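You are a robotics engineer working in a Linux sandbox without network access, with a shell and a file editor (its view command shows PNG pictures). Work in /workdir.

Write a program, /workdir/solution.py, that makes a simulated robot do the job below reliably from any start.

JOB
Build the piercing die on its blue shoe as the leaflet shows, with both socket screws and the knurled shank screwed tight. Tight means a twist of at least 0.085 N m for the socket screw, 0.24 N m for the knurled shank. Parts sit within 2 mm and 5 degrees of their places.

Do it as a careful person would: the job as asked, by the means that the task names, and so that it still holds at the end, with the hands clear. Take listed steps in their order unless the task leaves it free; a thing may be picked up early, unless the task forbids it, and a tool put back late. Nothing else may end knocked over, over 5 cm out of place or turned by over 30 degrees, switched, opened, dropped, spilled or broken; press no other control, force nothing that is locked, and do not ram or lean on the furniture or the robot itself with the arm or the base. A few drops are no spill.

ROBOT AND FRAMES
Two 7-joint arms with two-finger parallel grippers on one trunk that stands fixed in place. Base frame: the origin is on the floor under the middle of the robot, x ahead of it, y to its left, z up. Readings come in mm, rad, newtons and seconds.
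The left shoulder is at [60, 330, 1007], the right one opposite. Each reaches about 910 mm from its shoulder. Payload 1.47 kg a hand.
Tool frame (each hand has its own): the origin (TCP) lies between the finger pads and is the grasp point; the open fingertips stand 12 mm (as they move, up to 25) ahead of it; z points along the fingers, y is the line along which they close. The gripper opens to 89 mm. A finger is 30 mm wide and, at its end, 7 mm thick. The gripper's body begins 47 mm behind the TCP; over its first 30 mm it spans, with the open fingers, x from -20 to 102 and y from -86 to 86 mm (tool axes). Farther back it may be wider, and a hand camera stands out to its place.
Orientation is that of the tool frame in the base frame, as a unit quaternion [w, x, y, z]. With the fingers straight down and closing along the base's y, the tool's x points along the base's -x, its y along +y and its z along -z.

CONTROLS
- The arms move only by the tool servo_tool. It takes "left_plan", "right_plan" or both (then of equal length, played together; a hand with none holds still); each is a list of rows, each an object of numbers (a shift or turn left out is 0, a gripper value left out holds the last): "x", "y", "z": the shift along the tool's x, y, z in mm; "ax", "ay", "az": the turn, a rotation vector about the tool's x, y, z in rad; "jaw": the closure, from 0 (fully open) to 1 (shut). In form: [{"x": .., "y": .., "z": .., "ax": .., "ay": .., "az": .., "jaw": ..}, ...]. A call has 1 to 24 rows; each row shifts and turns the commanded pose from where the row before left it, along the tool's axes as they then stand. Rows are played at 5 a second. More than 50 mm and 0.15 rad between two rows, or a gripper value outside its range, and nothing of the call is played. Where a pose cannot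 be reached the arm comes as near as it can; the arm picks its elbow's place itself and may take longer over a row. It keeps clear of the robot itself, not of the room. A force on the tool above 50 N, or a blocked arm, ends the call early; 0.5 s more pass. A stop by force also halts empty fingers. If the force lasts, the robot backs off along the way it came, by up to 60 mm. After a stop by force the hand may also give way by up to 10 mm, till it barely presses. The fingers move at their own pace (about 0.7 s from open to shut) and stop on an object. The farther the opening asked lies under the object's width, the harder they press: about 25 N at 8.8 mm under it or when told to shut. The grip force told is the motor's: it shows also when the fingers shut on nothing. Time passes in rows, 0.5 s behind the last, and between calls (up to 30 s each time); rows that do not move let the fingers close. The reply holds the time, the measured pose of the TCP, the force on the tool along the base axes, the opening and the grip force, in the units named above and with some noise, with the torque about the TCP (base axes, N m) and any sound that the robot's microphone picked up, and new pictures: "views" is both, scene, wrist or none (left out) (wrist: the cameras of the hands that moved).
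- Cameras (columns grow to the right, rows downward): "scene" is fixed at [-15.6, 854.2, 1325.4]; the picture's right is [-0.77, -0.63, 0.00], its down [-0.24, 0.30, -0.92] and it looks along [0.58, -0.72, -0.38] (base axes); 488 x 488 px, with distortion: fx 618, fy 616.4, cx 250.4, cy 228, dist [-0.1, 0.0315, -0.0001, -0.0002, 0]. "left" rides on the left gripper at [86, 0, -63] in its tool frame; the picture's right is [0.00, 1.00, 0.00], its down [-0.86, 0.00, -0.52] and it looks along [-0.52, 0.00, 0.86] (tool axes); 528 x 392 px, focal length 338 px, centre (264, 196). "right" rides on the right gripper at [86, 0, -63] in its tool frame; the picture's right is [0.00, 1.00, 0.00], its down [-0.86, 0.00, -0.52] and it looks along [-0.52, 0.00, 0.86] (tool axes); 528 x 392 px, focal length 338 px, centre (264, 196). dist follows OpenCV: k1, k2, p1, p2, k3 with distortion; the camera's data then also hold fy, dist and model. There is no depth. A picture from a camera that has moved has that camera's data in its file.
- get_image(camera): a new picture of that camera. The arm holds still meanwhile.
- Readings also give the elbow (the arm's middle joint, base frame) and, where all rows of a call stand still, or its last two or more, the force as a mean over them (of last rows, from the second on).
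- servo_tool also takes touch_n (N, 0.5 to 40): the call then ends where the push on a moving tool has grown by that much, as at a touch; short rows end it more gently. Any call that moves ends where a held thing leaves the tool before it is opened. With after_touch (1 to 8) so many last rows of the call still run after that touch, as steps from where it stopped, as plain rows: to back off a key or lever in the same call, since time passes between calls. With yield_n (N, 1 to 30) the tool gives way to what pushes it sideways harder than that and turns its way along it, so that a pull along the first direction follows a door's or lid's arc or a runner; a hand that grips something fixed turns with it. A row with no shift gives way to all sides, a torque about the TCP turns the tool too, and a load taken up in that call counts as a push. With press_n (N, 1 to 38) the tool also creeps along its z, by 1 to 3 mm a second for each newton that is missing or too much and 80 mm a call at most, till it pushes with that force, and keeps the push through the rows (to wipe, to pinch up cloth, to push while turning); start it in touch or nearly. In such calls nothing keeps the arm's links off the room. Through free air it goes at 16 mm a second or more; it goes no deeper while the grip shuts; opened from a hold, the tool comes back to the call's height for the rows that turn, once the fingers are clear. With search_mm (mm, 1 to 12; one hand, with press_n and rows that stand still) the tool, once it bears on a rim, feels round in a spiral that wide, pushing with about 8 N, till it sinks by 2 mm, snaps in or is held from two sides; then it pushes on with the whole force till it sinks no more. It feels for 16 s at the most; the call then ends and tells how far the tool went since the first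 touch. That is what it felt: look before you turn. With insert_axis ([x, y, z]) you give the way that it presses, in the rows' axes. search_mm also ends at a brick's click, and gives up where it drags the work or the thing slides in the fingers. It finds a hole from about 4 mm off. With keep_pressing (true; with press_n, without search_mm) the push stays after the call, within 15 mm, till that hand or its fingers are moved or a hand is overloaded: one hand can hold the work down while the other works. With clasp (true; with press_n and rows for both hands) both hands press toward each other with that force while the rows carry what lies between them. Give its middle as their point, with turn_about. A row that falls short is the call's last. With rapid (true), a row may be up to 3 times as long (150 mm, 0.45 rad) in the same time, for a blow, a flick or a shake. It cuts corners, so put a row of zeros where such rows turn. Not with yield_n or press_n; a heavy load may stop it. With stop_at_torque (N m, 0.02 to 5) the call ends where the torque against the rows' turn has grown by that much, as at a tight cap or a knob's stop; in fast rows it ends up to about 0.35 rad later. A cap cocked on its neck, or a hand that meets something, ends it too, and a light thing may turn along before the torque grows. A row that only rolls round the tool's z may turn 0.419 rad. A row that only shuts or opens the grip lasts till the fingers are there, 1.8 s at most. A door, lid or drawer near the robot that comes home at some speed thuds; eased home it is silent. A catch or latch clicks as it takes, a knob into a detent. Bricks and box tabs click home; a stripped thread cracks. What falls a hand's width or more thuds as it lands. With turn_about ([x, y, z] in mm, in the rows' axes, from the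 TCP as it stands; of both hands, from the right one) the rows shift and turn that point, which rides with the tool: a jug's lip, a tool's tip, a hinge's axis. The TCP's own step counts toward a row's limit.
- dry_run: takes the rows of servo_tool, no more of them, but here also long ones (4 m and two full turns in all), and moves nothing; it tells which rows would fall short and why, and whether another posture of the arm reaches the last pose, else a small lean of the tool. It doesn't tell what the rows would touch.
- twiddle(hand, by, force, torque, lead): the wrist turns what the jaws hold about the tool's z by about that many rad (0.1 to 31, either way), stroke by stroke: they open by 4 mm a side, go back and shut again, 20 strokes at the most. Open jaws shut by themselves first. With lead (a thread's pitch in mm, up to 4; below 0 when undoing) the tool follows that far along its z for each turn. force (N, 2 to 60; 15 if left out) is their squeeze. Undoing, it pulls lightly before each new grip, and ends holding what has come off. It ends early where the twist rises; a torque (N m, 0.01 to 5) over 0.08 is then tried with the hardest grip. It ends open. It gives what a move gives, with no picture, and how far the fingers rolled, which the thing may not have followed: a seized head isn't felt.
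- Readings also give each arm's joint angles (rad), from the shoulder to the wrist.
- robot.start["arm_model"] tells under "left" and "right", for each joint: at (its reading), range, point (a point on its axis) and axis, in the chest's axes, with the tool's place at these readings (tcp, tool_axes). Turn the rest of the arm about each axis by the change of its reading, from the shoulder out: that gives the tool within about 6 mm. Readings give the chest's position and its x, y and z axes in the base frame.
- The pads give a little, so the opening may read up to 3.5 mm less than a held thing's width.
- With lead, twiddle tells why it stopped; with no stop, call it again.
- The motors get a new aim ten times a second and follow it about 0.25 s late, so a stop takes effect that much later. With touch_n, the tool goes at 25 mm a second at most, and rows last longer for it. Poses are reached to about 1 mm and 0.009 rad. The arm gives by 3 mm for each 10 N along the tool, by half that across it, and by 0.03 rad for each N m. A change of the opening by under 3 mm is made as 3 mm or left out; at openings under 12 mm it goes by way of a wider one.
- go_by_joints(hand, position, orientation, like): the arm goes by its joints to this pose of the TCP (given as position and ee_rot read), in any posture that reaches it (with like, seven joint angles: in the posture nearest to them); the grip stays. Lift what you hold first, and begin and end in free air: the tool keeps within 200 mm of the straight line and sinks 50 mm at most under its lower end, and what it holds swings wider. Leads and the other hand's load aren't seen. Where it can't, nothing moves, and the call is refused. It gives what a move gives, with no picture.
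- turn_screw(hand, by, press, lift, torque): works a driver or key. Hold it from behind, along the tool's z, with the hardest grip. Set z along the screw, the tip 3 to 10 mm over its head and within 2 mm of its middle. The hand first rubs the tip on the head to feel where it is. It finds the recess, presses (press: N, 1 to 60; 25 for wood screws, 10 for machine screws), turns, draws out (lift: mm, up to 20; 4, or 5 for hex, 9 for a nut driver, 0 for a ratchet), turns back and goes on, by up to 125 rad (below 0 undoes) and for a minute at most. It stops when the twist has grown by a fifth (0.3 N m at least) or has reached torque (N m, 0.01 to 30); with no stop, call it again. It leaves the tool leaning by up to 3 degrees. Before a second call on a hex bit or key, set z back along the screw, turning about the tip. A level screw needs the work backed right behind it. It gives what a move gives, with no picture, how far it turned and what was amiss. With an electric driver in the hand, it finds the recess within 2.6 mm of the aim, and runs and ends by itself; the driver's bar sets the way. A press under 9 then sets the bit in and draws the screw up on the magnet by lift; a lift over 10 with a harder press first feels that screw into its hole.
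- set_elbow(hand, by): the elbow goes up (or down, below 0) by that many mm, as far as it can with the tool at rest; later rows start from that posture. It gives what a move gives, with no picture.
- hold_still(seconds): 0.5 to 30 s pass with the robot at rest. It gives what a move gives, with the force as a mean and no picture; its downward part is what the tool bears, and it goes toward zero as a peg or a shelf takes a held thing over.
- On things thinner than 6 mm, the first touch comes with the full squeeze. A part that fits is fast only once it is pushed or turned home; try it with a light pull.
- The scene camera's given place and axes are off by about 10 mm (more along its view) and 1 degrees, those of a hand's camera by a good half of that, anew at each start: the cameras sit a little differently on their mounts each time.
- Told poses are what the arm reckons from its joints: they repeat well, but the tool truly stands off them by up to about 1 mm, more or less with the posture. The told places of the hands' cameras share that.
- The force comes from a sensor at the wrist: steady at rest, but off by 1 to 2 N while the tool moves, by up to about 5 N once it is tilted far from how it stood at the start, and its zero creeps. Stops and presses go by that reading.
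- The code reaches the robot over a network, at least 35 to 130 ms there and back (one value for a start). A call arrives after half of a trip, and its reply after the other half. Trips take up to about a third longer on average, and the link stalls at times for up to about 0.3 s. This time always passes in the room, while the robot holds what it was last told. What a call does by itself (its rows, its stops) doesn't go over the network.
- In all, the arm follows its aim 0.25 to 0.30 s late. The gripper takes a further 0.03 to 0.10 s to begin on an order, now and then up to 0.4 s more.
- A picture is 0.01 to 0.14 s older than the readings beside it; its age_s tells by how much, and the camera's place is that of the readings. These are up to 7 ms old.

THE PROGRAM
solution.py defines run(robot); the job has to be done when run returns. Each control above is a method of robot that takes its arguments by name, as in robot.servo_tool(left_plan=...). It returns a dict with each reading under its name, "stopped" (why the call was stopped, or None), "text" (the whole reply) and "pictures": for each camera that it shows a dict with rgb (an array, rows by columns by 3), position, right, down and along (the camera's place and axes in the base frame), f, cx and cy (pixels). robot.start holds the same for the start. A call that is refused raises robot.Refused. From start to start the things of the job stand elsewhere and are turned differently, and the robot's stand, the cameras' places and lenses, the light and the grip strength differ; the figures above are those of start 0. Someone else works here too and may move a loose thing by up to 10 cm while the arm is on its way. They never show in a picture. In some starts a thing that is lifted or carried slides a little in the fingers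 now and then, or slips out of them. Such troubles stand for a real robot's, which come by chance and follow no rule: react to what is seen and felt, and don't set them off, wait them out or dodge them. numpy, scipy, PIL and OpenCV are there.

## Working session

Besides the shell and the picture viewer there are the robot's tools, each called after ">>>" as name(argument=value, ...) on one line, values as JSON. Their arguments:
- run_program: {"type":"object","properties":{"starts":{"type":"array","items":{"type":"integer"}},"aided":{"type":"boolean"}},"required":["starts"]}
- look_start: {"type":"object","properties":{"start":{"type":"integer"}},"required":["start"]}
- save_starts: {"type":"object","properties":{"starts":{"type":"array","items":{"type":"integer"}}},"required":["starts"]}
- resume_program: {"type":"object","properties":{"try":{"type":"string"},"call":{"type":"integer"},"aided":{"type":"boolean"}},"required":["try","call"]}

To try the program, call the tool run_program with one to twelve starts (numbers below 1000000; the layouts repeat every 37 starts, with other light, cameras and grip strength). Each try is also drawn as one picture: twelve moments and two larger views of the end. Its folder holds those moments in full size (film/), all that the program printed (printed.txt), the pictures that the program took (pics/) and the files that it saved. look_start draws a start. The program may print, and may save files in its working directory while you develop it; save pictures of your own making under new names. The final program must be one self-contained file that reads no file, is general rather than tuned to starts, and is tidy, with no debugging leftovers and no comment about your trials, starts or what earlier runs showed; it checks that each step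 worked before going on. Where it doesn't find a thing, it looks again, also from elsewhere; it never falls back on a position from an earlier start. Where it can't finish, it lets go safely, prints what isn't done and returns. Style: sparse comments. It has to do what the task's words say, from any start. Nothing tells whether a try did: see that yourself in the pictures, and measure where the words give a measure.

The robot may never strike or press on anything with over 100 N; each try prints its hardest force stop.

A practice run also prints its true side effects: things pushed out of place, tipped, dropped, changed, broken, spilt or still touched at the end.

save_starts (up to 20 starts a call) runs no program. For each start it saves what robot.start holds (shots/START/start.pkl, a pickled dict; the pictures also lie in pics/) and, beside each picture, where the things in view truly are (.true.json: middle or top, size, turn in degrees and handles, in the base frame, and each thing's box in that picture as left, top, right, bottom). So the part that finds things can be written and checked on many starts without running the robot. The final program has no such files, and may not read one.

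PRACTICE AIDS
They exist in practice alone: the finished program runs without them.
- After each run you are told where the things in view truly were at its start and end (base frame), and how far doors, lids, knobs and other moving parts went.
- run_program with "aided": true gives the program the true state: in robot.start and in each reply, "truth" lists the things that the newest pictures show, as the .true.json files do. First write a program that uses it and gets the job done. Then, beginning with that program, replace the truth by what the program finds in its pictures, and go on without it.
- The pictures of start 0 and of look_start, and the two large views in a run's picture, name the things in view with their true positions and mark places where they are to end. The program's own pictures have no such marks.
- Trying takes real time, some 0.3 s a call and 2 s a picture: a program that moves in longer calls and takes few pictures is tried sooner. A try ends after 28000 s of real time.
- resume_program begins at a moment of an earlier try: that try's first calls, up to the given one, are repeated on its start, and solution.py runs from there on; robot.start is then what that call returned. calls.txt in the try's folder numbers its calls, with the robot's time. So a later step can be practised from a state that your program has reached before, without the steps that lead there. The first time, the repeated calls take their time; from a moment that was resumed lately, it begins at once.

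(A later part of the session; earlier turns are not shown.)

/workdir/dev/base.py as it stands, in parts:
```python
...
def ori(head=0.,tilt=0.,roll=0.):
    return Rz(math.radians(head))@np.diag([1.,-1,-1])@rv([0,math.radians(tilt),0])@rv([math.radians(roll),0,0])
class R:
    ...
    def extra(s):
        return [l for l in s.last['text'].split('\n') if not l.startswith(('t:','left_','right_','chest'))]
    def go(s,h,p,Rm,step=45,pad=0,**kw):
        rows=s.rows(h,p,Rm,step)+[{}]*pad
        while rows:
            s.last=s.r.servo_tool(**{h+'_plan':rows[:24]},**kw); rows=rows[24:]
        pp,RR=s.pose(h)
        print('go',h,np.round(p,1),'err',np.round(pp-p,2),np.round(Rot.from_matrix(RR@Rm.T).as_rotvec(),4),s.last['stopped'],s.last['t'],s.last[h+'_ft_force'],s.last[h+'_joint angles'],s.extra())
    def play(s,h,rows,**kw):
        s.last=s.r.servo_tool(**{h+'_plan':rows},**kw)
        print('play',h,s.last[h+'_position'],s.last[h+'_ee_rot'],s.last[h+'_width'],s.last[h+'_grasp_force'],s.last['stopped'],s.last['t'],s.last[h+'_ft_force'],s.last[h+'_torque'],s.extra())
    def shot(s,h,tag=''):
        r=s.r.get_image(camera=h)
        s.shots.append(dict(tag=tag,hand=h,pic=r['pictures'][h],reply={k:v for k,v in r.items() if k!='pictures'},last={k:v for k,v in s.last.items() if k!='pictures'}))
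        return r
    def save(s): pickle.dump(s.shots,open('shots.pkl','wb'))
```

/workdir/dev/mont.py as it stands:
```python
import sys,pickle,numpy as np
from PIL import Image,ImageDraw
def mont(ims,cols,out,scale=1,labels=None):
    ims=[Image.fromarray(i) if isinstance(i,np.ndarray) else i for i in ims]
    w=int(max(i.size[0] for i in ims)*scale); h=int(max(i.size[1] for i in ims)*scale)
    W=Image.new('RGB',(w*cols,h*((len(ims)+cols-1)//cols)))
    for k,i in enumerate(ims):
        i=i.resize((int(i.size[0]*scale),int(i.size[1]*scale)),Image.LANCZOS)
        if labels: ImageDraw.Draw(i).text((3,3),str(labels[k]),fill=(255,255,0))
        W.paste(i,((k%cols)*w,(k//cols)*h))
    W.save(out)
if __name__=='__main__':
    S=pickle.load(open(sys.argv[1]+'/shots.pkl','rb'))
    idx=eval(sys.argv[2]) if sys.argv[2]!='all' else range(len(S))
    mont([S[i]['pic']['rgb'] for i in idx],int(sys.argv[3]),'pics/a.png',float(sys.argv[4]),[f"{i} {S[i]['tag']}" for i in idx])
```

View /workdir/pics/a.png

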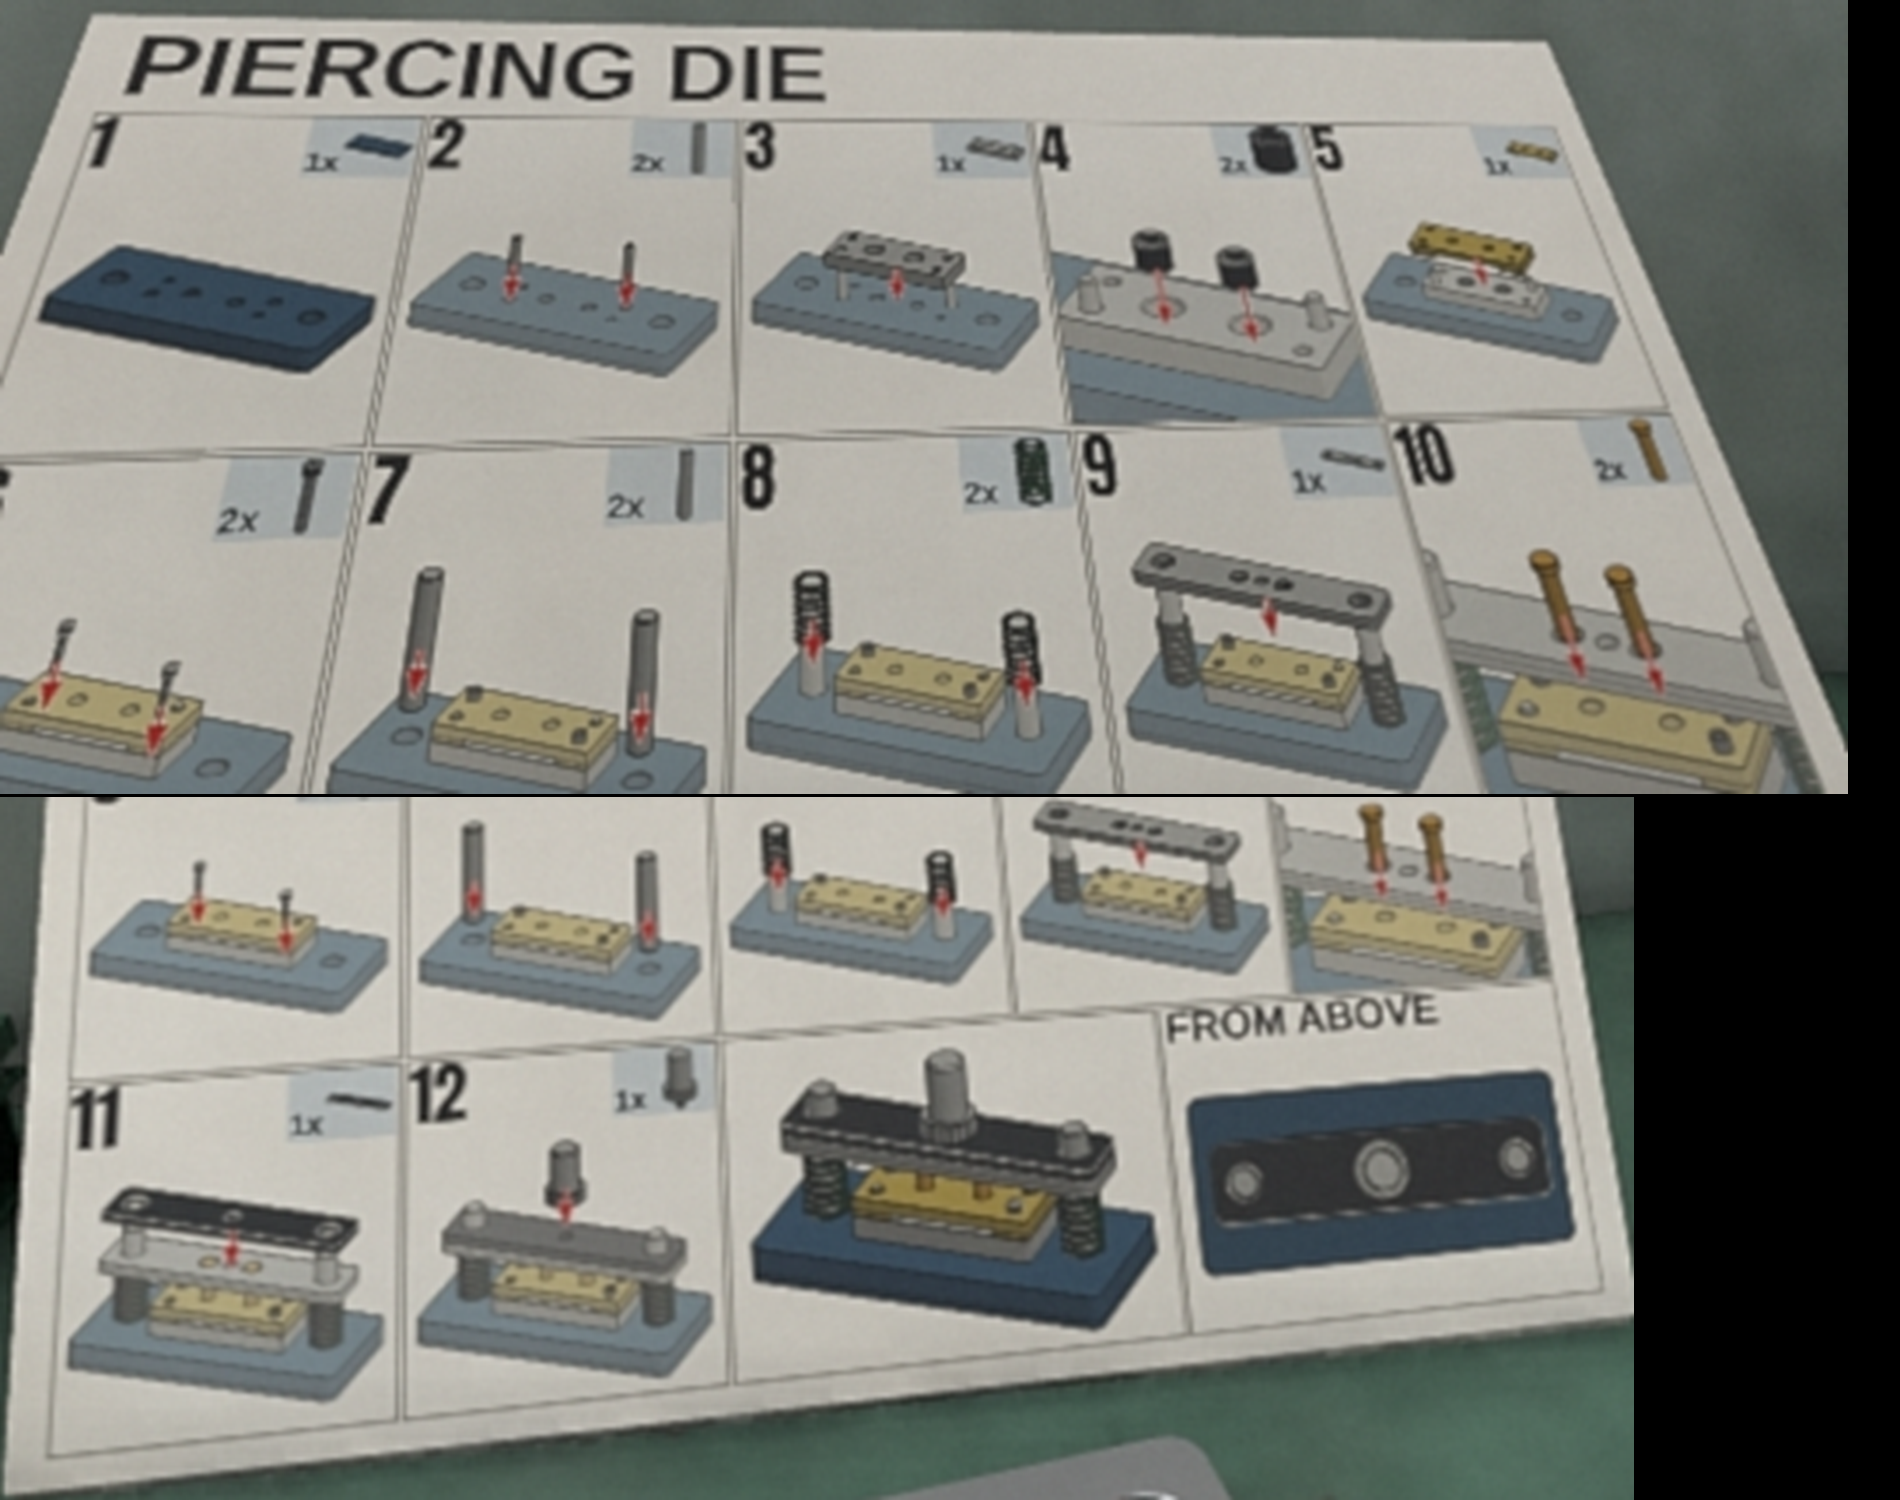

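```bash
cd /workdir; cat > dev/t1.py <<'E'
import pickle,json,numpy as np,cv2
from mont import mont
def proj(p,P):
    d=P-p['position']; x=d@p['right']/(d@p['along']); y=d@p['down']/(d@p['along'])
    if 'dist' in p:
        k=p['dist']; r=x*x+y*y; s=1+k[0]*r+k[1]*r*r; x,y=x*s,y*s
    return p['f']*x+p['cx'],p.get('fy',p['f'])*y+p['cy']
ims=[]
X,Y=np.meshgrid(np.arange(1050,450,-1.5),np.arange(420,-480,-1.5),indexing='ij')
P=np.stack([X,Y,np.full_like(X,762)],-1)
for s in range(37):
    d=pickle.load(open(f'../shots/{s}/start.pkl','rb'))
    p=d['pictures']['scene']
    u,v=proj(p,P)
    im=cv2.remap(p['rgb'],u.astype('f4'),v.astype('f4'),cv2.INTER_LINEAR)
    f=im.astype(float); m=((f[...,2]>1.25*f[...,0]+8)&(f[...,2]>1.1*f[...,1])&(X<850)&(X>600)).astype('u1')
    n,l,st,c=cv2.connectedComponentsWithStats(m); k=1+np.argmax(st[1:,4])
    r=cv2.minAreaRect(np.stack([X[l==k],Y[l==k]],-1).astype('f4'))
    w=d['pictures']['left']
    print(s,np.round(r[0]),np.round(r[1]),round(r[2]),'|',d['left_position'],d['right_position'],d['left_ee_rot'],d['left_joint angles'][6],d['right_joint angles'][6],d['chest position'],w['f'],w.get('dist'),w['rgb'].shape,d['pictures']['right']['f'])
    ims.append(im)
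E
cd dev; python3 t1.py
```

```text
0 [731. -38.] [128. 271.] 2 | [438.4, 148.5, 1004.1] [442.6, -135.4, 1036.5] [0.0, 0.0, 1.0, 0.0] -2.655 -2.601 [0.1, -0.1, 1007.0] 338.0 None (392, 528, 3) 338.0
1 [714. -40.] [123. 260.] 2 | [435.6, 154.0, 1028.7] [440.7, -140.5, 1048.9] [-0.001, -0.002, 1.0, 0.0] -2.656 -2.478 [-0.1, -0.0, 1007.0] 338.0 None (392, 528, 3) 338.0
2 [706. -43.] [138. 262.] 0 | [453.6, 664.0, 1091.2] [548.2, -279.0, 1001.1] [0.0, 0.0, 1.0, 0.0] 2.412 -2.686 [0.1, 0.1, 1007.1] 338.0 None (392, 528, 3) 338.0
3 [752. -90.] [142. 295.] 0 | [440.2, 143.4, 1065.0] [406.0, -221.4, 1063.9] [0.0, -0.001, 1.0, 0.0] -2.627 -2.426 [0.2, -0.1, 1007.1] 338.0 None (392, 528, 3) 338.0
4 [735. -44.] [116. 277.] 1 | [477.4, 240.6, 985.0] [438.1, -149.5, 1064.1] [0.001, -0.001, 1.0, 0.0] -2.527 -2.447 [0.1, -0.2, 1006.9] 338.0 None (392, 528, 3) 338.0
5 [706. -65.] [256. 111.] 90 | [552.3, 202.0, 988.6] [566.2, -322.5, 983.4] [0.0, 0.0, 1.0, 0.0] -2.456 -2.616 [0.0, 0.0, 1006.9] 338.0 None (392, 528, 3) 338.0
6 [673. -22.] [121. 243.] 1 | [445.7, 124.9, 1058.5] [416.3, -202.0, 1021.2] [-0.001, -0.001, 1.0, 0.0] -2.627 -2.416 [-0.1, 0.1, 1006.9] 338.0 None (392, 528, 3) 338.0
7 [687. -24.] [261. 123.] 90 | [493.5, 203.9, 986.2] [567.1, -264.8, 991.8] [0.0, -0.001, 1.0, 0.0] -2.424 -2.574 [-0.0, -0.0, 1007.1] 338.0 None (392, 528, 3) 338.0
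8 [703.   4.] [258. 105.] 90 | [370.1, 127.5, 1075.9] [432.8, -163.0, 1021.6] [0.0, 0.001, 1.0, 0.001] -2.416 -2.45 [0.2, 0.1, 1007.0] 338.0 None (392, 528, 3) 338.0
9 [690. -65.] [131. 253.] 1 | [443.7, 675.2, 999.8] [521.8, -236.7, 985.8] [0.0, 0.0, 1.0, 0.0] 2.403 -2.618 [0.0, 0.1, 1006.8] 338.0 None (392, 528, 3) 338.0
10 [705.   1.] [109. 241.] 1 | [430.8, 167.3, 1030.5] [412.2, -209.4, 1087.6] [0.0, 0.0, 1.0, 0.0] -2.52 -2.436 [0.0, 0.2, 1007.0] 338.0 None (392, 528, 3) 338.0
11 [690. -83.] [108. 255.] 0 | [445.4, 673.1, 1030.9] [418.0, -198.0, 1091.1] [0.0, -0.001, 1.0, 0.0] 2.389 -2.423 [0.1, 0.0, 1007.0] 338.0 None (392, 528, 3) 338.0
12 [681.  -2.] [250. 117.] 90 | [424.8, 183.6, 1027.3] [348.7, -608.0, 1017.9] [0.0, -0.001, 1.0, 0.0] -2.688 2.388 [-0.1, 0.1, 1007.1] 338.0 None (392, 528, 3) 338.0
13 [726. -49.] [284. 138.] 90 | [436.2, 154.3, 1044.7] [354.8, -166.7, 1090.7] [0.0, 0.0, 1.0, 0.0] -2.658 -2.402 [0.1, 0.0, 1007.0] 338.0 None (392, 528, 3) 338.0
14 [689. -93.] [268. 112.] 89 | [428.6, 175.7, 1042.2] [412.5, -209.6, 1079.2] [0.001, -0.001, 1.0, 0.0] -2.679 -2.433 [-0.0, -0.1, 1007.1] 338.0 None (392, 528, 3) 338.0
15 [703. -41.] [269. 112.] 89 | [431.5, 166.3, 1009.2] [479.5, -223.5, 989.6] [0.0, -0.001, 1.0, 0.0] -2.672 -2.702 [0.1, 0.0, 1006.9] 338.0 None (392, 528, 3) 338.0
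16 [707. -27.] [118. 278.] 1 | [415.1, 204.2, 1091.8] [575.7, -329.5, 1003.0] [0.002, 0.001, 1.0, 0.0] -2.717 -2.621 [0.1, 0.0, 1007.1] 338.0 None (392, 528, 3) 338.0
17 [708. -28.] [114. 260.] 1 | [360.6, 154.1, 1088.5] [419.8, -194.9, 1069.1] [0.001, -0.001, 1.0, -0.001] -2.417 -2.428 [0.2, -0.2, 1006.9] 338.0 None (392, 528, 3) 338.0
18 [695. -46.] [123. 261.] 2 | [431.6, 167.6, 1027.5] [424.7, -183.3, 1021.9] [0.0, -0.001, 1.0, 0.0] -2.672 -2.429 [0.1, -0.0, 1007.0] 338.0 None (392, 528, 3) 338.0
19 [681. -41.] [254. 121.] 89 | [439.7, 145.1, 1040.7] [434.9, -158.9, 1002.3] [0.0, 0.0, 1.0, 0.0] -2.648 -2.456 [0.1, 0.2, 1007.1] 338.0 None (392, 528, 3) 338.0
20 [716. -86.] [290. 112.] 90 | [424.4, 185.8, 1017.9] [396.7, -239.3, 1084.7] [0.002, -0.001, 1.0, 0.0] -2.691 -2.428 [0.2, 0.0, 1006.9] 338.0 None (392, 528, 3) 338.0
21 [701. -16.] [115. 286.] 0 | [453.7, 664.2, 1082.3] [340.0, -616.5, 1003.2] [0.0, -0.001, 1.0, 0.0] 2.419 2.311 [0.0, -0.1, 1006.9] 338.0 None (392, 528, 3) 338.0
22 [696. -26.] [117. 255.] 2 | [471.3, 136.6, 1038.7] [337.3, -618.9, 998.2] [-0.001, -0.002, 1.0, 0.0] -2.697 2.347 [0.0, -0.0, 1007.0] 338.0 None (392, 528, 3) 338.0
23 [689.  -2.] [244. 112.] 90 | [422.0, 190.4, 1006.2] [420.5, -193.8, 1047.8] [0.0, -0.001, 1.0, 0.0] -2.697 -2.417 [0.0, -0.1, 1007.0] 338.0 None (392, 528, 3) 338.0
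24 [700. -75.] [249. 121.] 90 | [420.8, 191.7, 1081.2] [617.7, -243.8, 984.2] [-0.001, -0.002, 1.0, 0.0] -2.698 -2.759 [-0.0, -0.0, 1007.0] 338.0 None (392, 528, 3) 338.0
25 [703. -49.] [109. 266.] 1 | [483.4, 227.2, 995.8] [488.8, -243.0, 985.7] [0.001, -0.001, 1.0, 0.001] -2.531 -2.73 [0.1, 0.0, 1006.8] 338.0 None (392, 528, 3) 338.0
26 [702. -54.] [129. 271.] 1 | [438.2, 147.8, 1049.0] [451.0, -245.3, 1022.5] [0.001, 0.001, 1.0, -0.001] -2.653 -2.342 [-0.0, -0.1, 1007.0] 338.0 None (392, 528, 3) 338.0
27 [712. -47.] [118. 246.] 1 | [438.2, 149.0, 1039.9] [414.9, -204.9, 1072.1] [0.0, -0.001, 1.0, 0.0] -2.653 -2.429 [-0.0, 0.1, 1007.1] 338.0 None (392, 528, 3) 338.0
28 [680.   9.] [246. 128.] 90 | [433.0, 163.0, 1067.3] [434.8, -158.3, 1020.9] [0.0, 0.0, 1.0, -0.001] -2.669 -2.456 [-0.1, 0.0, 1006.8] 338.0 None (392, 528, 3) 338.0
29 [715. -46.] [128. 263.] 3 | [437.7, 150.4, 1053.0] [566.3, -283.9, 985.1] [0.001, -0.001, 1.0, -0.002] -2.653 -2.559 [-0.1, 0.2, 1006.9] 338.0 None (392, 528, 3) 338.0
30 [699. -36.] [121. 252.] 1 | [417.2, 200.2, 1046.9] [464.4, -212.0, 995.2] [0.0, -0.001, 1.0, 0.0] -2.705 -2.381 [-0.1, -0.2, 1007.0] 338.0 None (392, 528, 3) 338.0
31 [687. -28.] [141. 273.] 2 | [494.8, 201.8, 992.0] [348.6, -608.0, 1012.4] [0.0, -0.001, 1.0, -0.001] -2.44 2.388 [-0.0, -0.1, 1007.0] 338.0 None (392, 528, 3) 338.0
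32 [704. -60.] [258. 120.] 90 | [420.0, 196.2, 1016.2] [439.3, -147.2, 1065.0] [0.0, 0.001, 1.0, 0.0] -2.705 -2.45 [0.2, 0.0, 1007.1] 338.0 None (392, 528, 3) 338.0
33 [708. -40.] [262. 135.] 90 | [408.8, 216.1, 1040.8] [352.7, -603.5, 1001.7] [0.001, 0.0, 1.0, 0.001] -2.719 2.402 [0.1, 0.0, 1006.9] 338.0 None (392, 528, 3) 338.0
34 [718. -79.] [ 96. 250.] 0 | [414.2, 207.0, 1022.6] [411.3, -212.1, 1071.5] [-0.001, -0.002, 1.0, 0.0] -2.71 -2.429 [-0.0, -0.1, 1006.9] 338.0 None (392, 528, 3) 338.0
35 [688.  -5.] [142. 268.] 3 | [358.4, 158.1, 1089.1] [424.8, -184.6, 1003.6] [0.0, -0.001, 1.0, 0.0] -2.417 -2.429 [-0.0, 0.1, 1007.0] 338.0 None (392, 528, 3) 338.0
36 [715. -54.] [101. 277.] 1 | [435.5, 156.8, 1025.6] [461.0, -194.0, 985.9] [0.0, 0.0, 1.0, 0.0] -2.662 -2.335 [0.0, -0.0, 1006.9] 338.0 None (392, 528, 3) 338.0
```

```bash
cd /workdir; sed -i "s/if not l.startswith(('t:','left_','right_','chest'))/if not l.startswith(('t:','left_','right_','chest')) and 'joints allow' not in l/" dev/base.py; cat dev/base.py > solution.py; cat >> solution.py <<'E'
def run(robot):
    a=R(robot)
    a.go('right',[450,-350,1000],ori(180))
    a.play('left',[{'az':-math.pi/8}]*8)
    a.play('right',[{'az':math.pi/8}]*8)
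    a.go('left',[700,100,970],ori(-20,30));a.shot('left')
    a.go('left',[800,60,900],ori(-18,50));a.shot('left')
    a.go('left',[700,0,900],ori(-25,30));a.shot('left')
    a.go('left',[670,-30,860],ori(-60,30));a.shot('left')
    a.go('left',[670,-30,860],ori(10,30));a.shot('left')
    a.go('left',[690,-30,830],ori(-25,45));a.shot('left')
    a.go('left',[690,-30,830],ori(-25,15));a.shot('left')
    a.go('left',[700,-30,810],ori(-25,30));a.shot('left')
    a.shot('scene')
    for i in range(3):
        a.play('left',[{}]*2); a.shot('left')
    for i in range(8):
        a.play('left',[{'y':0.3}])
    for i in range(8):
        a.play('left',[{'y':-1.},{},{}])
    for i in range(4):
        a.play('left',[{'y':5.},{'y':-5.},{},{}])
    for i in range(4):
        a.play('left',[{'z':-0.1}])
    for j in (0.25,0.5,0.75,0.9,1):
        a.play('left',[{'jaw':j}]); a.shot('left',str(j))
    a.go('left',[700,0,830],ori(-25,30))
    a.go('left',[700,0,770],ori(-25,30),step=5,touch_n=3); a.shot('left','touch'); a.shot('scene')
    a.go('left',[700,0,830],ori(-25,30))
    a.go('left',[720,110,830],ori(0,30))
    a.go('left',[745,103,830],ori(0,30))
    a.go('left',[745,103,778],ori(0,30),step=5,touch_n=3); a.shot('left','side')
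    a.go('left',[745,70,778],ori(0,30),step=3,touch_n=35); a.shot('left','pushed')
    a.go('left',[745,100,778],ori(0,30))
    a.go('left',[720,90,900],ori(0,30))
    a.go('left',[700,0,900],ori(-25,30));a.shot('left')
    a.save()
E
```

```text
(no output)
```

>>> run_program(starts=[0], aided=true)

```text
start 0: the program ran to its end; ended at 81 s after 75 calls; force stops 0; side effects: none; picture: runs/005_start0/film.png
truly, at the start (base frame, mm): die block middle [599.0, 185.0, 747.0], turned -87.0 degrees; stripper bridge middle [587.0, -290.0, 746.0], turned -79.0 degrees; punch plate middle [878.0, 71.0, 758.0], turned -90.0 degrees; backing plate middle [829.0, -161.0, 757.0], turned -83.0 degrees; guide pillar middle [751.0, 244.0, 796.0], turned -82.0 degrees; die spring middle [524.0, -46.0, 765.0], turned -101.0 degrees; steel dowel middle [691.0, 241.0, 768.0], turned -82.0 degrees; die bush middle [693.0, 96.0, 747.0], turned -115.0 degrees; piercing punch middle [689.0, -233.0, 765.0], turned -91.0 degrees; guide pillar middle [762.0, 164.0, 796.0], turned -82.0 degrees; die spring middle [631.0, -176.0, 765.0], turned -86.0 degrees; steel dowel middle [697.0, 196.0, 768.0], turned -82.0 degrees; die bush middle [598.0, -32.0, 747.0], turned -113.0 degrees; piercing punch middle [688.0, -278.0, 765.0], turned -91.0 degrees; socket screw middle [688.0, -323.0, 765.0], turned -91.0 degrees; socket screw middle [748.0, -323.0, 765.0], turned -91.0 degrees
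truly, at the end (base frame, mm): die block middle [599.0, 185.0, 747.0], turned -87.0 degrees; stripper bridge middle [587.0, -290.0, 746.0], turned -79.0 degrees; punch plate middle [878.0, 71.0, 758.0], turned -90.0 degrees; backing plate middle [829.0, -161.0, 757.0], turned -83.0 degrees; guide pillar middle [751.0, 244.0, 796.0], turned -82.0 degrees; die spring middle [524.0, -46.0, 765.0], turned -101.0 degrees; steel dowel middle [691.0, 241.0, 768.0], turned -82.0 degrees; die bush middle [693.0, 96.0, 747.0], turned -115.0 degrees; piercing punch middle [689.0, -233.0, 765.0], turned -91.0 degrees; guide pillar middle [762.0, 164.0, 796.0], turned -82.0 degrees; die spring middle [631.0, -176.0, 765.0], turned -86.0 degrees; steel dowel middle [697.0, 196.0, 768.0], turned -82.0 degrees; die bush middle [598.0, -32.0, 747.0], turned -113.0 degrees; piercing punch middle [688.0, -278.0, 765.0], turned -91.0 degrees; socket screw middle [688.0, -323.0, 765.0], turned -91.0 degrees; socket screw middle [748.0, -323.0, 765.0], turned -91.0 degrees
ft [702.8, -25.5, 810.8] [0.055, 0.943, -0.211, 0.253] 22.0 0.1 None 57.1 [-0.7, 0.3, -0.3] [-0.07, -0.11, 0.01] []
play left [702.8, -25.5, 810.8] [0.055, 0.943, -0.211, 0.253] 8.0 0.0 None 58.4 [-0.9, 0.2, -0.3] [-0.05, -0.13, 0.03] []
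play left [702.8, -25.5, 810.8] [0.055, 0.943, -0.211, 0.253] 0.0 20.3 None 59.6 [-0.8, 0.3, -0.3] [-0.06, -0.12, 0.02] []
go left [700   0 830] err [-3.2 -1.9 -1.6] [-0.0002  0.0034 -0.0043] None 60.6 [-1.1, 0.3, -0.8] [0.386, 0.726, 0.101, 1.63, -0.244, 0.276, 0.222] []
go left [700   0 770] err [ 2.8  1.7 20.8] [-0.0007  0.0035 -0.0025] stopped in row 10 (left hand): the force on the tool changed by as much as was asked; the commanded pose now lies on the row's line, as far along as the tool got 63.3 [-1.0, 0.6, 0.2] [0.394, 0.81, 0.079, 1.604, -0.251, 0.215, 0.227] ["stopped in row 10 (left hand): the force on the tool changed by as much as was asked; the commanded pose now lies on the row's line, as far along as the tool got"]
go left [700   0 830] err [-1.1 -0.2 -1.1] [-0.002  -0.0106  0.0065] None 65.3 [-1.0, 0.4, -0.1] [0.403, 0.724, 0.077, 1.637, -0.248, 0.257, 0.241] []
go left [720 110 830] err [ 0.1 -1.   0.2] [-0.0009  0.006  -0.0044] None 67.6 [-1.2, 0.5, -0.7] [0.508, 0.67, -0.195, 1.714, -0.22, 0.288, 0.574] []
go left [745 103 830] err [0.2 0.8 0.1] [ 0.0048 -0.0003  0.0054] None 68.6 [-1.2, 0.7, -0.6] [0.49, 0.745, -0.185, 1.583, -0.206, 0.34, 0.564] []
go left [745 103 778] err [ 0.1 -0.4  2.7] [ 0.0005  0.0016 -0.0019] stopped in row 11 (left hand): the force on the tool changed by as much as was asked; the commanded pose now lies on the row's line, as far along as the tool got 71.7 [-1.3, 0.7, -0.1] [0.489, 0.845, -0.19, 1.571, -0.206, 0.255, 0.581] ["stopped in row 11 (left hand): the force on the tool changed by as much as was asked; the commanded pose now lies on the row's line, as far along as the tool got"]
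go left [745  70 778] err [-0.2  2.   0.1] [0.0019 0.0016 0.0005] None 74.8 [-2.0, 3.7, 0.6] [0.546, 0.887, -0.211, 1.501, -0.202, 0.297, 0.632] []
go left [745 100 778] err [-0.4 -3.4  0. ] [-0.0039 -0.0047 -0.001 ] None 76.5 [-1.2, 0.7, -0.4] [0.503, 0.855, -0.197, 1.566, -0.202, 0.244, 0.595] []
go left [720  90 900] err [ 0.7  2.  -0.3] [-0.0014  0.0036 -0.0025] None 78.7 [-1.4, 0.5, -0.4] [0.534, 0.571, -0.192, 1.653, -0.202, 0.449, 0.559] []
go left [700   0 900] err [ 0.1 -0.5  0.4] [ 0.0004 -0.0007 -0.0017] None 80.3 [-1.1, 0.2, -0.1] [0.414, 0.607, 0.077, 1.6, -0.143, 0.414, 0.143] []
```

```bash
cd /workdir; cut -c1-200 runs/005_start0/printed.txt | head -42; python3 dev/mont.py runs/005_start0 "[0,1,2,3,4,5,6,7,12,13,14,15,16,17,18,19,20,21]" 4 0.9
```

```text
go right [ 450 -350 1000] err [-0.2 -0.8 -0.6] [ 0.004 -0.     0.002] None 1.6 [0.1, 0.3, 0.1] [0.737, -0.384, -0.695, 2.234, -0.255, 1.218, -2.974] []
play left [438.3, 148.4, 1003.9] [0.001, 1.0, 0.004, -0.001] 88.8 0.0 None 3.9 [0.1, -0.2, 0.0] [0.01, 0.01, -0.01] []
play right [450.3, -349.9, 1000.2] [0.0, 1.0, -0.003, 0.001] 88.8 0.0 None 6.2 [0.1, -0.4, -0.1] [0.05, 0.01, 0.01] []
go left [700 100 970] err [ 0.3 -0.5  0.8] [ 0.0056  0.0006 -0.0054] None 8.2 [-1.0, 0.5, -0.1] [0.309, 0.386, 0.042, 1.733, -0.033, 0.503, 0.01] []
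go left [800  60 900] err [ 0.7 -0.4  1.5] [-0.0006 -0.0011  0.0015] None 10.4 [-2.2, 0.9, -0.9] [0.396, 0.792, -0.066, 1.518, -0.068, -0.044, 0.127] []
go left [700   0 900] err [-0.6  1.  -2.3] [-0.0048 -0.0055  0.0056] None 12.6 [-1.0, 0.4, -0.2] [0.497, 0.604, -0.023, 1.618, -0.028, 0.391, 0.073] []
go left [670 -30 860] err [-0.5 -1.3  1. ] [ 0.0045  0.0041 -0.0045] None 15.2 [-0.3, 0.0, 0.4] [0.14, 0.71, 0.429, 1.595, 0.059, 0.456, -0.686] []
go left [670 -30 860] err [ 0.3  0.8 -0.4] [-0.0024 -0.0065 -0.0013] None 17.9 [-1.2, 0.8, -0.5] [1.005, 0.763, -0.517, 1.532, -0.075, 0.552, 0.911] []
go left [690 -30 830] err [-0.5 -0.4  0.8] [0.0027 0.0051 0.0005] None 20.4 [-1.6, 0.6, -0.5] [0.653, 0.749, -0.194, 1.773, -0.271, -0.154, 0.412] []
go left [690 -30 830] err [-0.2  0.7 -0.7] [-0.0039  0.0017  0.0046] None 22.1 [-0.4, -0.2, 0.0] [0.426, 0.859, 0.145, 1.262, -0.176, 0.771, 0.185] []
go left [700 -30 810] err [-0.4 -0.8  0.3] [ 0.0008 -0.0013 -0.004 ] None 23.4 [-1.1, 0.8, -0.4] [0.456, 0.808, 0.063, 1.539, -0.258, 0.279, 0.276] []
play left [699.7, -30.8, 810.1] [0.055, 0.943, -0.211, 0.253] 88.8 0.0 None 24.8 [-0.8, 0.5, 0.0] [-0.07, -0.11, 0.01] []
play left [699.7, -30.8, 810.2] [0.055, 0.943, -0.211, 0.253] 88.8 0.0 None 26.0 [-0.8, 0.4, -0.1] [-0.07, -0.12, 0.01] []
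play left [699.7, -30.8, 810.1] [0.055, 0.943, -0.211, 0.253] 88.8 0.1 None 27.2 [-0.8, 0.1, 0.1] [-0.03, -0.1, 0.03] []
play left [699.7, -30.8, 810.1] [0.055, 0.943, -0.211, 0.253] 88.8 0.0 None 28.2 [-0.9, 0.5, -0.1] [-0.08, -0.12, 0.01] []
play left [699.7, -30.8, 810.2] [0.055, 0.943, -0.211, 0.253] 88.8 0.1 None 29.1 [-0.8, 0.2, -0.2] [-0.05, -0.11, 0.02] []
play left [699.7, -30.8, 810.2] [0.055, 0.943, -0.211, 0.253] 88.8 0.0 None 29.9 [-0.6, 0.3, 0.0] [-0.05, -0.09, 0.02] []
play left [699.5, -32.1, 810.2] [0.055, 0.943, -0.211, 0.253] 88.8 0.0 None 30.8 [-1.1, 0.5, -0.2] [-0.07, -0.16, 0.01] []
play left [699.5, -32.2, 810.2] [0.055, 0.943, -0.211, 0.253] 88.8 0.1 None 31.6 [-1.1, 0.4, -0.2] [-0.06, -0.15, 0.01] []
play left [699.5, -32.2, 810.3] [0.055, 0.943, -0.211, 0.253] 88.8 0.1 None 32.5 [-1.1, 0.6, -0.2] [-0.09, -0.14, 0.0] []
play left [699.5, -32.2, 810.2] [0.055, 0.943, -0.211, 0.253] 88.8 0.0 None 33.4 [-1.1, 0.4, 0.0] [-0.05, -0.14, 0.01] []
play left [699.0, -32.9, 810.1] [0.055, 0.943, -0.211, 0.253] 88.8 0.1 None 34.2 [-1.3, 0.5, -0.2] [-0.09, -0.17, 0.01] []
play left [699.8, -32.3, 810.3] [0.055, 0.943, -0.211, 0.253] 88.8 0.1 None 35.5 [-1.3, 0.3, -0.3] [-0.06, -0.19, 0.03] []
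play left [700.0, -30.9, 810.4] [0.055, 0.943, -0.211, 0.253] 88.8 0.0 None 36.8 [-1.2, 0.3, -0.4] [-0.06, -0.18, 0.03] []
play left [700.4, -30.3, 810.1] [0.055, 0.943, -0.211, 0.253] 88.8 0.2 None 38.0 [-1.0, 0.3, -0.1] [-0.06, -0.13, 0.02] []
play left [701.4, -29.6, 810.1] [0.055, 0.943, -0.211, 0.253] 88.8 0.1 None 39.3 [-1.0, 0.4, -0.1] [-0.07, -0.13, 0.01] []
play left [701.6, -28.1, 810.2] [0.055, 0.943, -0.211, 0.253] 88.8 0.1 None 40.5 [-1.3, 0.4, -0.2] [-0.07, -0.17, 0.02] []
play left [701.6, -28.1, 810.2] [0.055, 0.943, -0.211, 0.253] 88.8 0.2 None 41.8 [-1.0, 0.4, -0.1] [-0.06, -0.13, 0.02] []
play left [701.9, -26.6, 810.2] [0.055, 0.943, -0.211, 0.253] 88.8 0.0 None 43.1 [-1.1, 0.3, -0.1] [-0.05, -0.15, 0.02] []
play left [702.6, -26.1, 810.2] [0.055, 0.943, -0.211, 0.253] 88.8 0.1 None 44.3 [-0.9, 0.1, -0.3] [-0.03, -0.15, 0.03] []
play left [702.4, -25.9, 810.5] [0.055, 0.943, -0.211, 0.253] 88.8 0.1 None 45.8 [-1.0, 0.0, -0.4] [-0.02, -0.15, 0.03] []
play left [702.5, -26.3, 810.3] [0.055, 0.943, -0.211, 0.253] 88.8 0.1 None 47.2 [-1.0, 0.1, 0.0] [-0.03, -0.13, 0.03] []
play left [702.6, -25.7, 810.7] [0.055, 0.943, -0.211, 0.253] 88.8 0.0 None 48.7 [-0.9, 0.5, -0.2] [-0.08, -0.12, 0.0] []
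play left [702.9, -25.4, 810.8] [0.055, 0.943, -0.211, 0.253] 88.8 0.0 None 50.2 [-0.7, 0.2, -0.2] [-0.05, -0.1, 0.02] []
play left [702.8, -25.5, 810.8] [0.055, 0.943, -0.211, 0.253] 88.8 0.0 None 51.1 [-0.7, 0.4, -0.3] [-0.08, -0.1, 0.0] []
play left [702.8, -25.5, 810.8] [0.055, 0.943, -0.211, 0.253] 88.8 0.1 None 52.0 [-0.9, 0.2, -0.3] [-0.04, -0.13, 0.03] []
play left [702.8, -25.5, 810.8] [0.055, 0.943, -0.211, 0.253] 88.8 0.2 None 52.8 [-0.7, 0.3, -0.3] [-0.06, -0.11, 0.02] []
play left [702.8, -25.5, 810.8] [0.055, 0.943, -0.211, 0.253] 88.8 0.1 None 53.7 [-0.8, 0.4, -0.2] [-0.07, -0.11, 0.01] []
play left [702.8, -25.5, 810.8] [0.055, 0.943, -0.211, 0.253] 66.8 0.1 None 54.7 [-0.7, 0.3, -0.2] [-0.06, -0.1, 0.01] []
play left [702.8, -25.5, 810.8] [0.055, 0.943, -0.211, 0.253] 44.8 0.1 None 55.9 [-0.8, 0.4, -0.2] [-0.07, -0.11, 0.01] []
play left [702.8, -25.5, 810.8] [0.055, 0.943, -0.211, 0.253] 22.0 0.1 None 57.1 [-0.7, 0.3, -0.3] [-0.07, -0.11, 0.01] []
play left [702.8, -25.5, 810.8] [0.055, 0.943, -0.211, 0.253] 8.0 0.0 None 58.4 [-0.9, 0.2, -0.3] [-0.05, -0.13, 0.03] []
```

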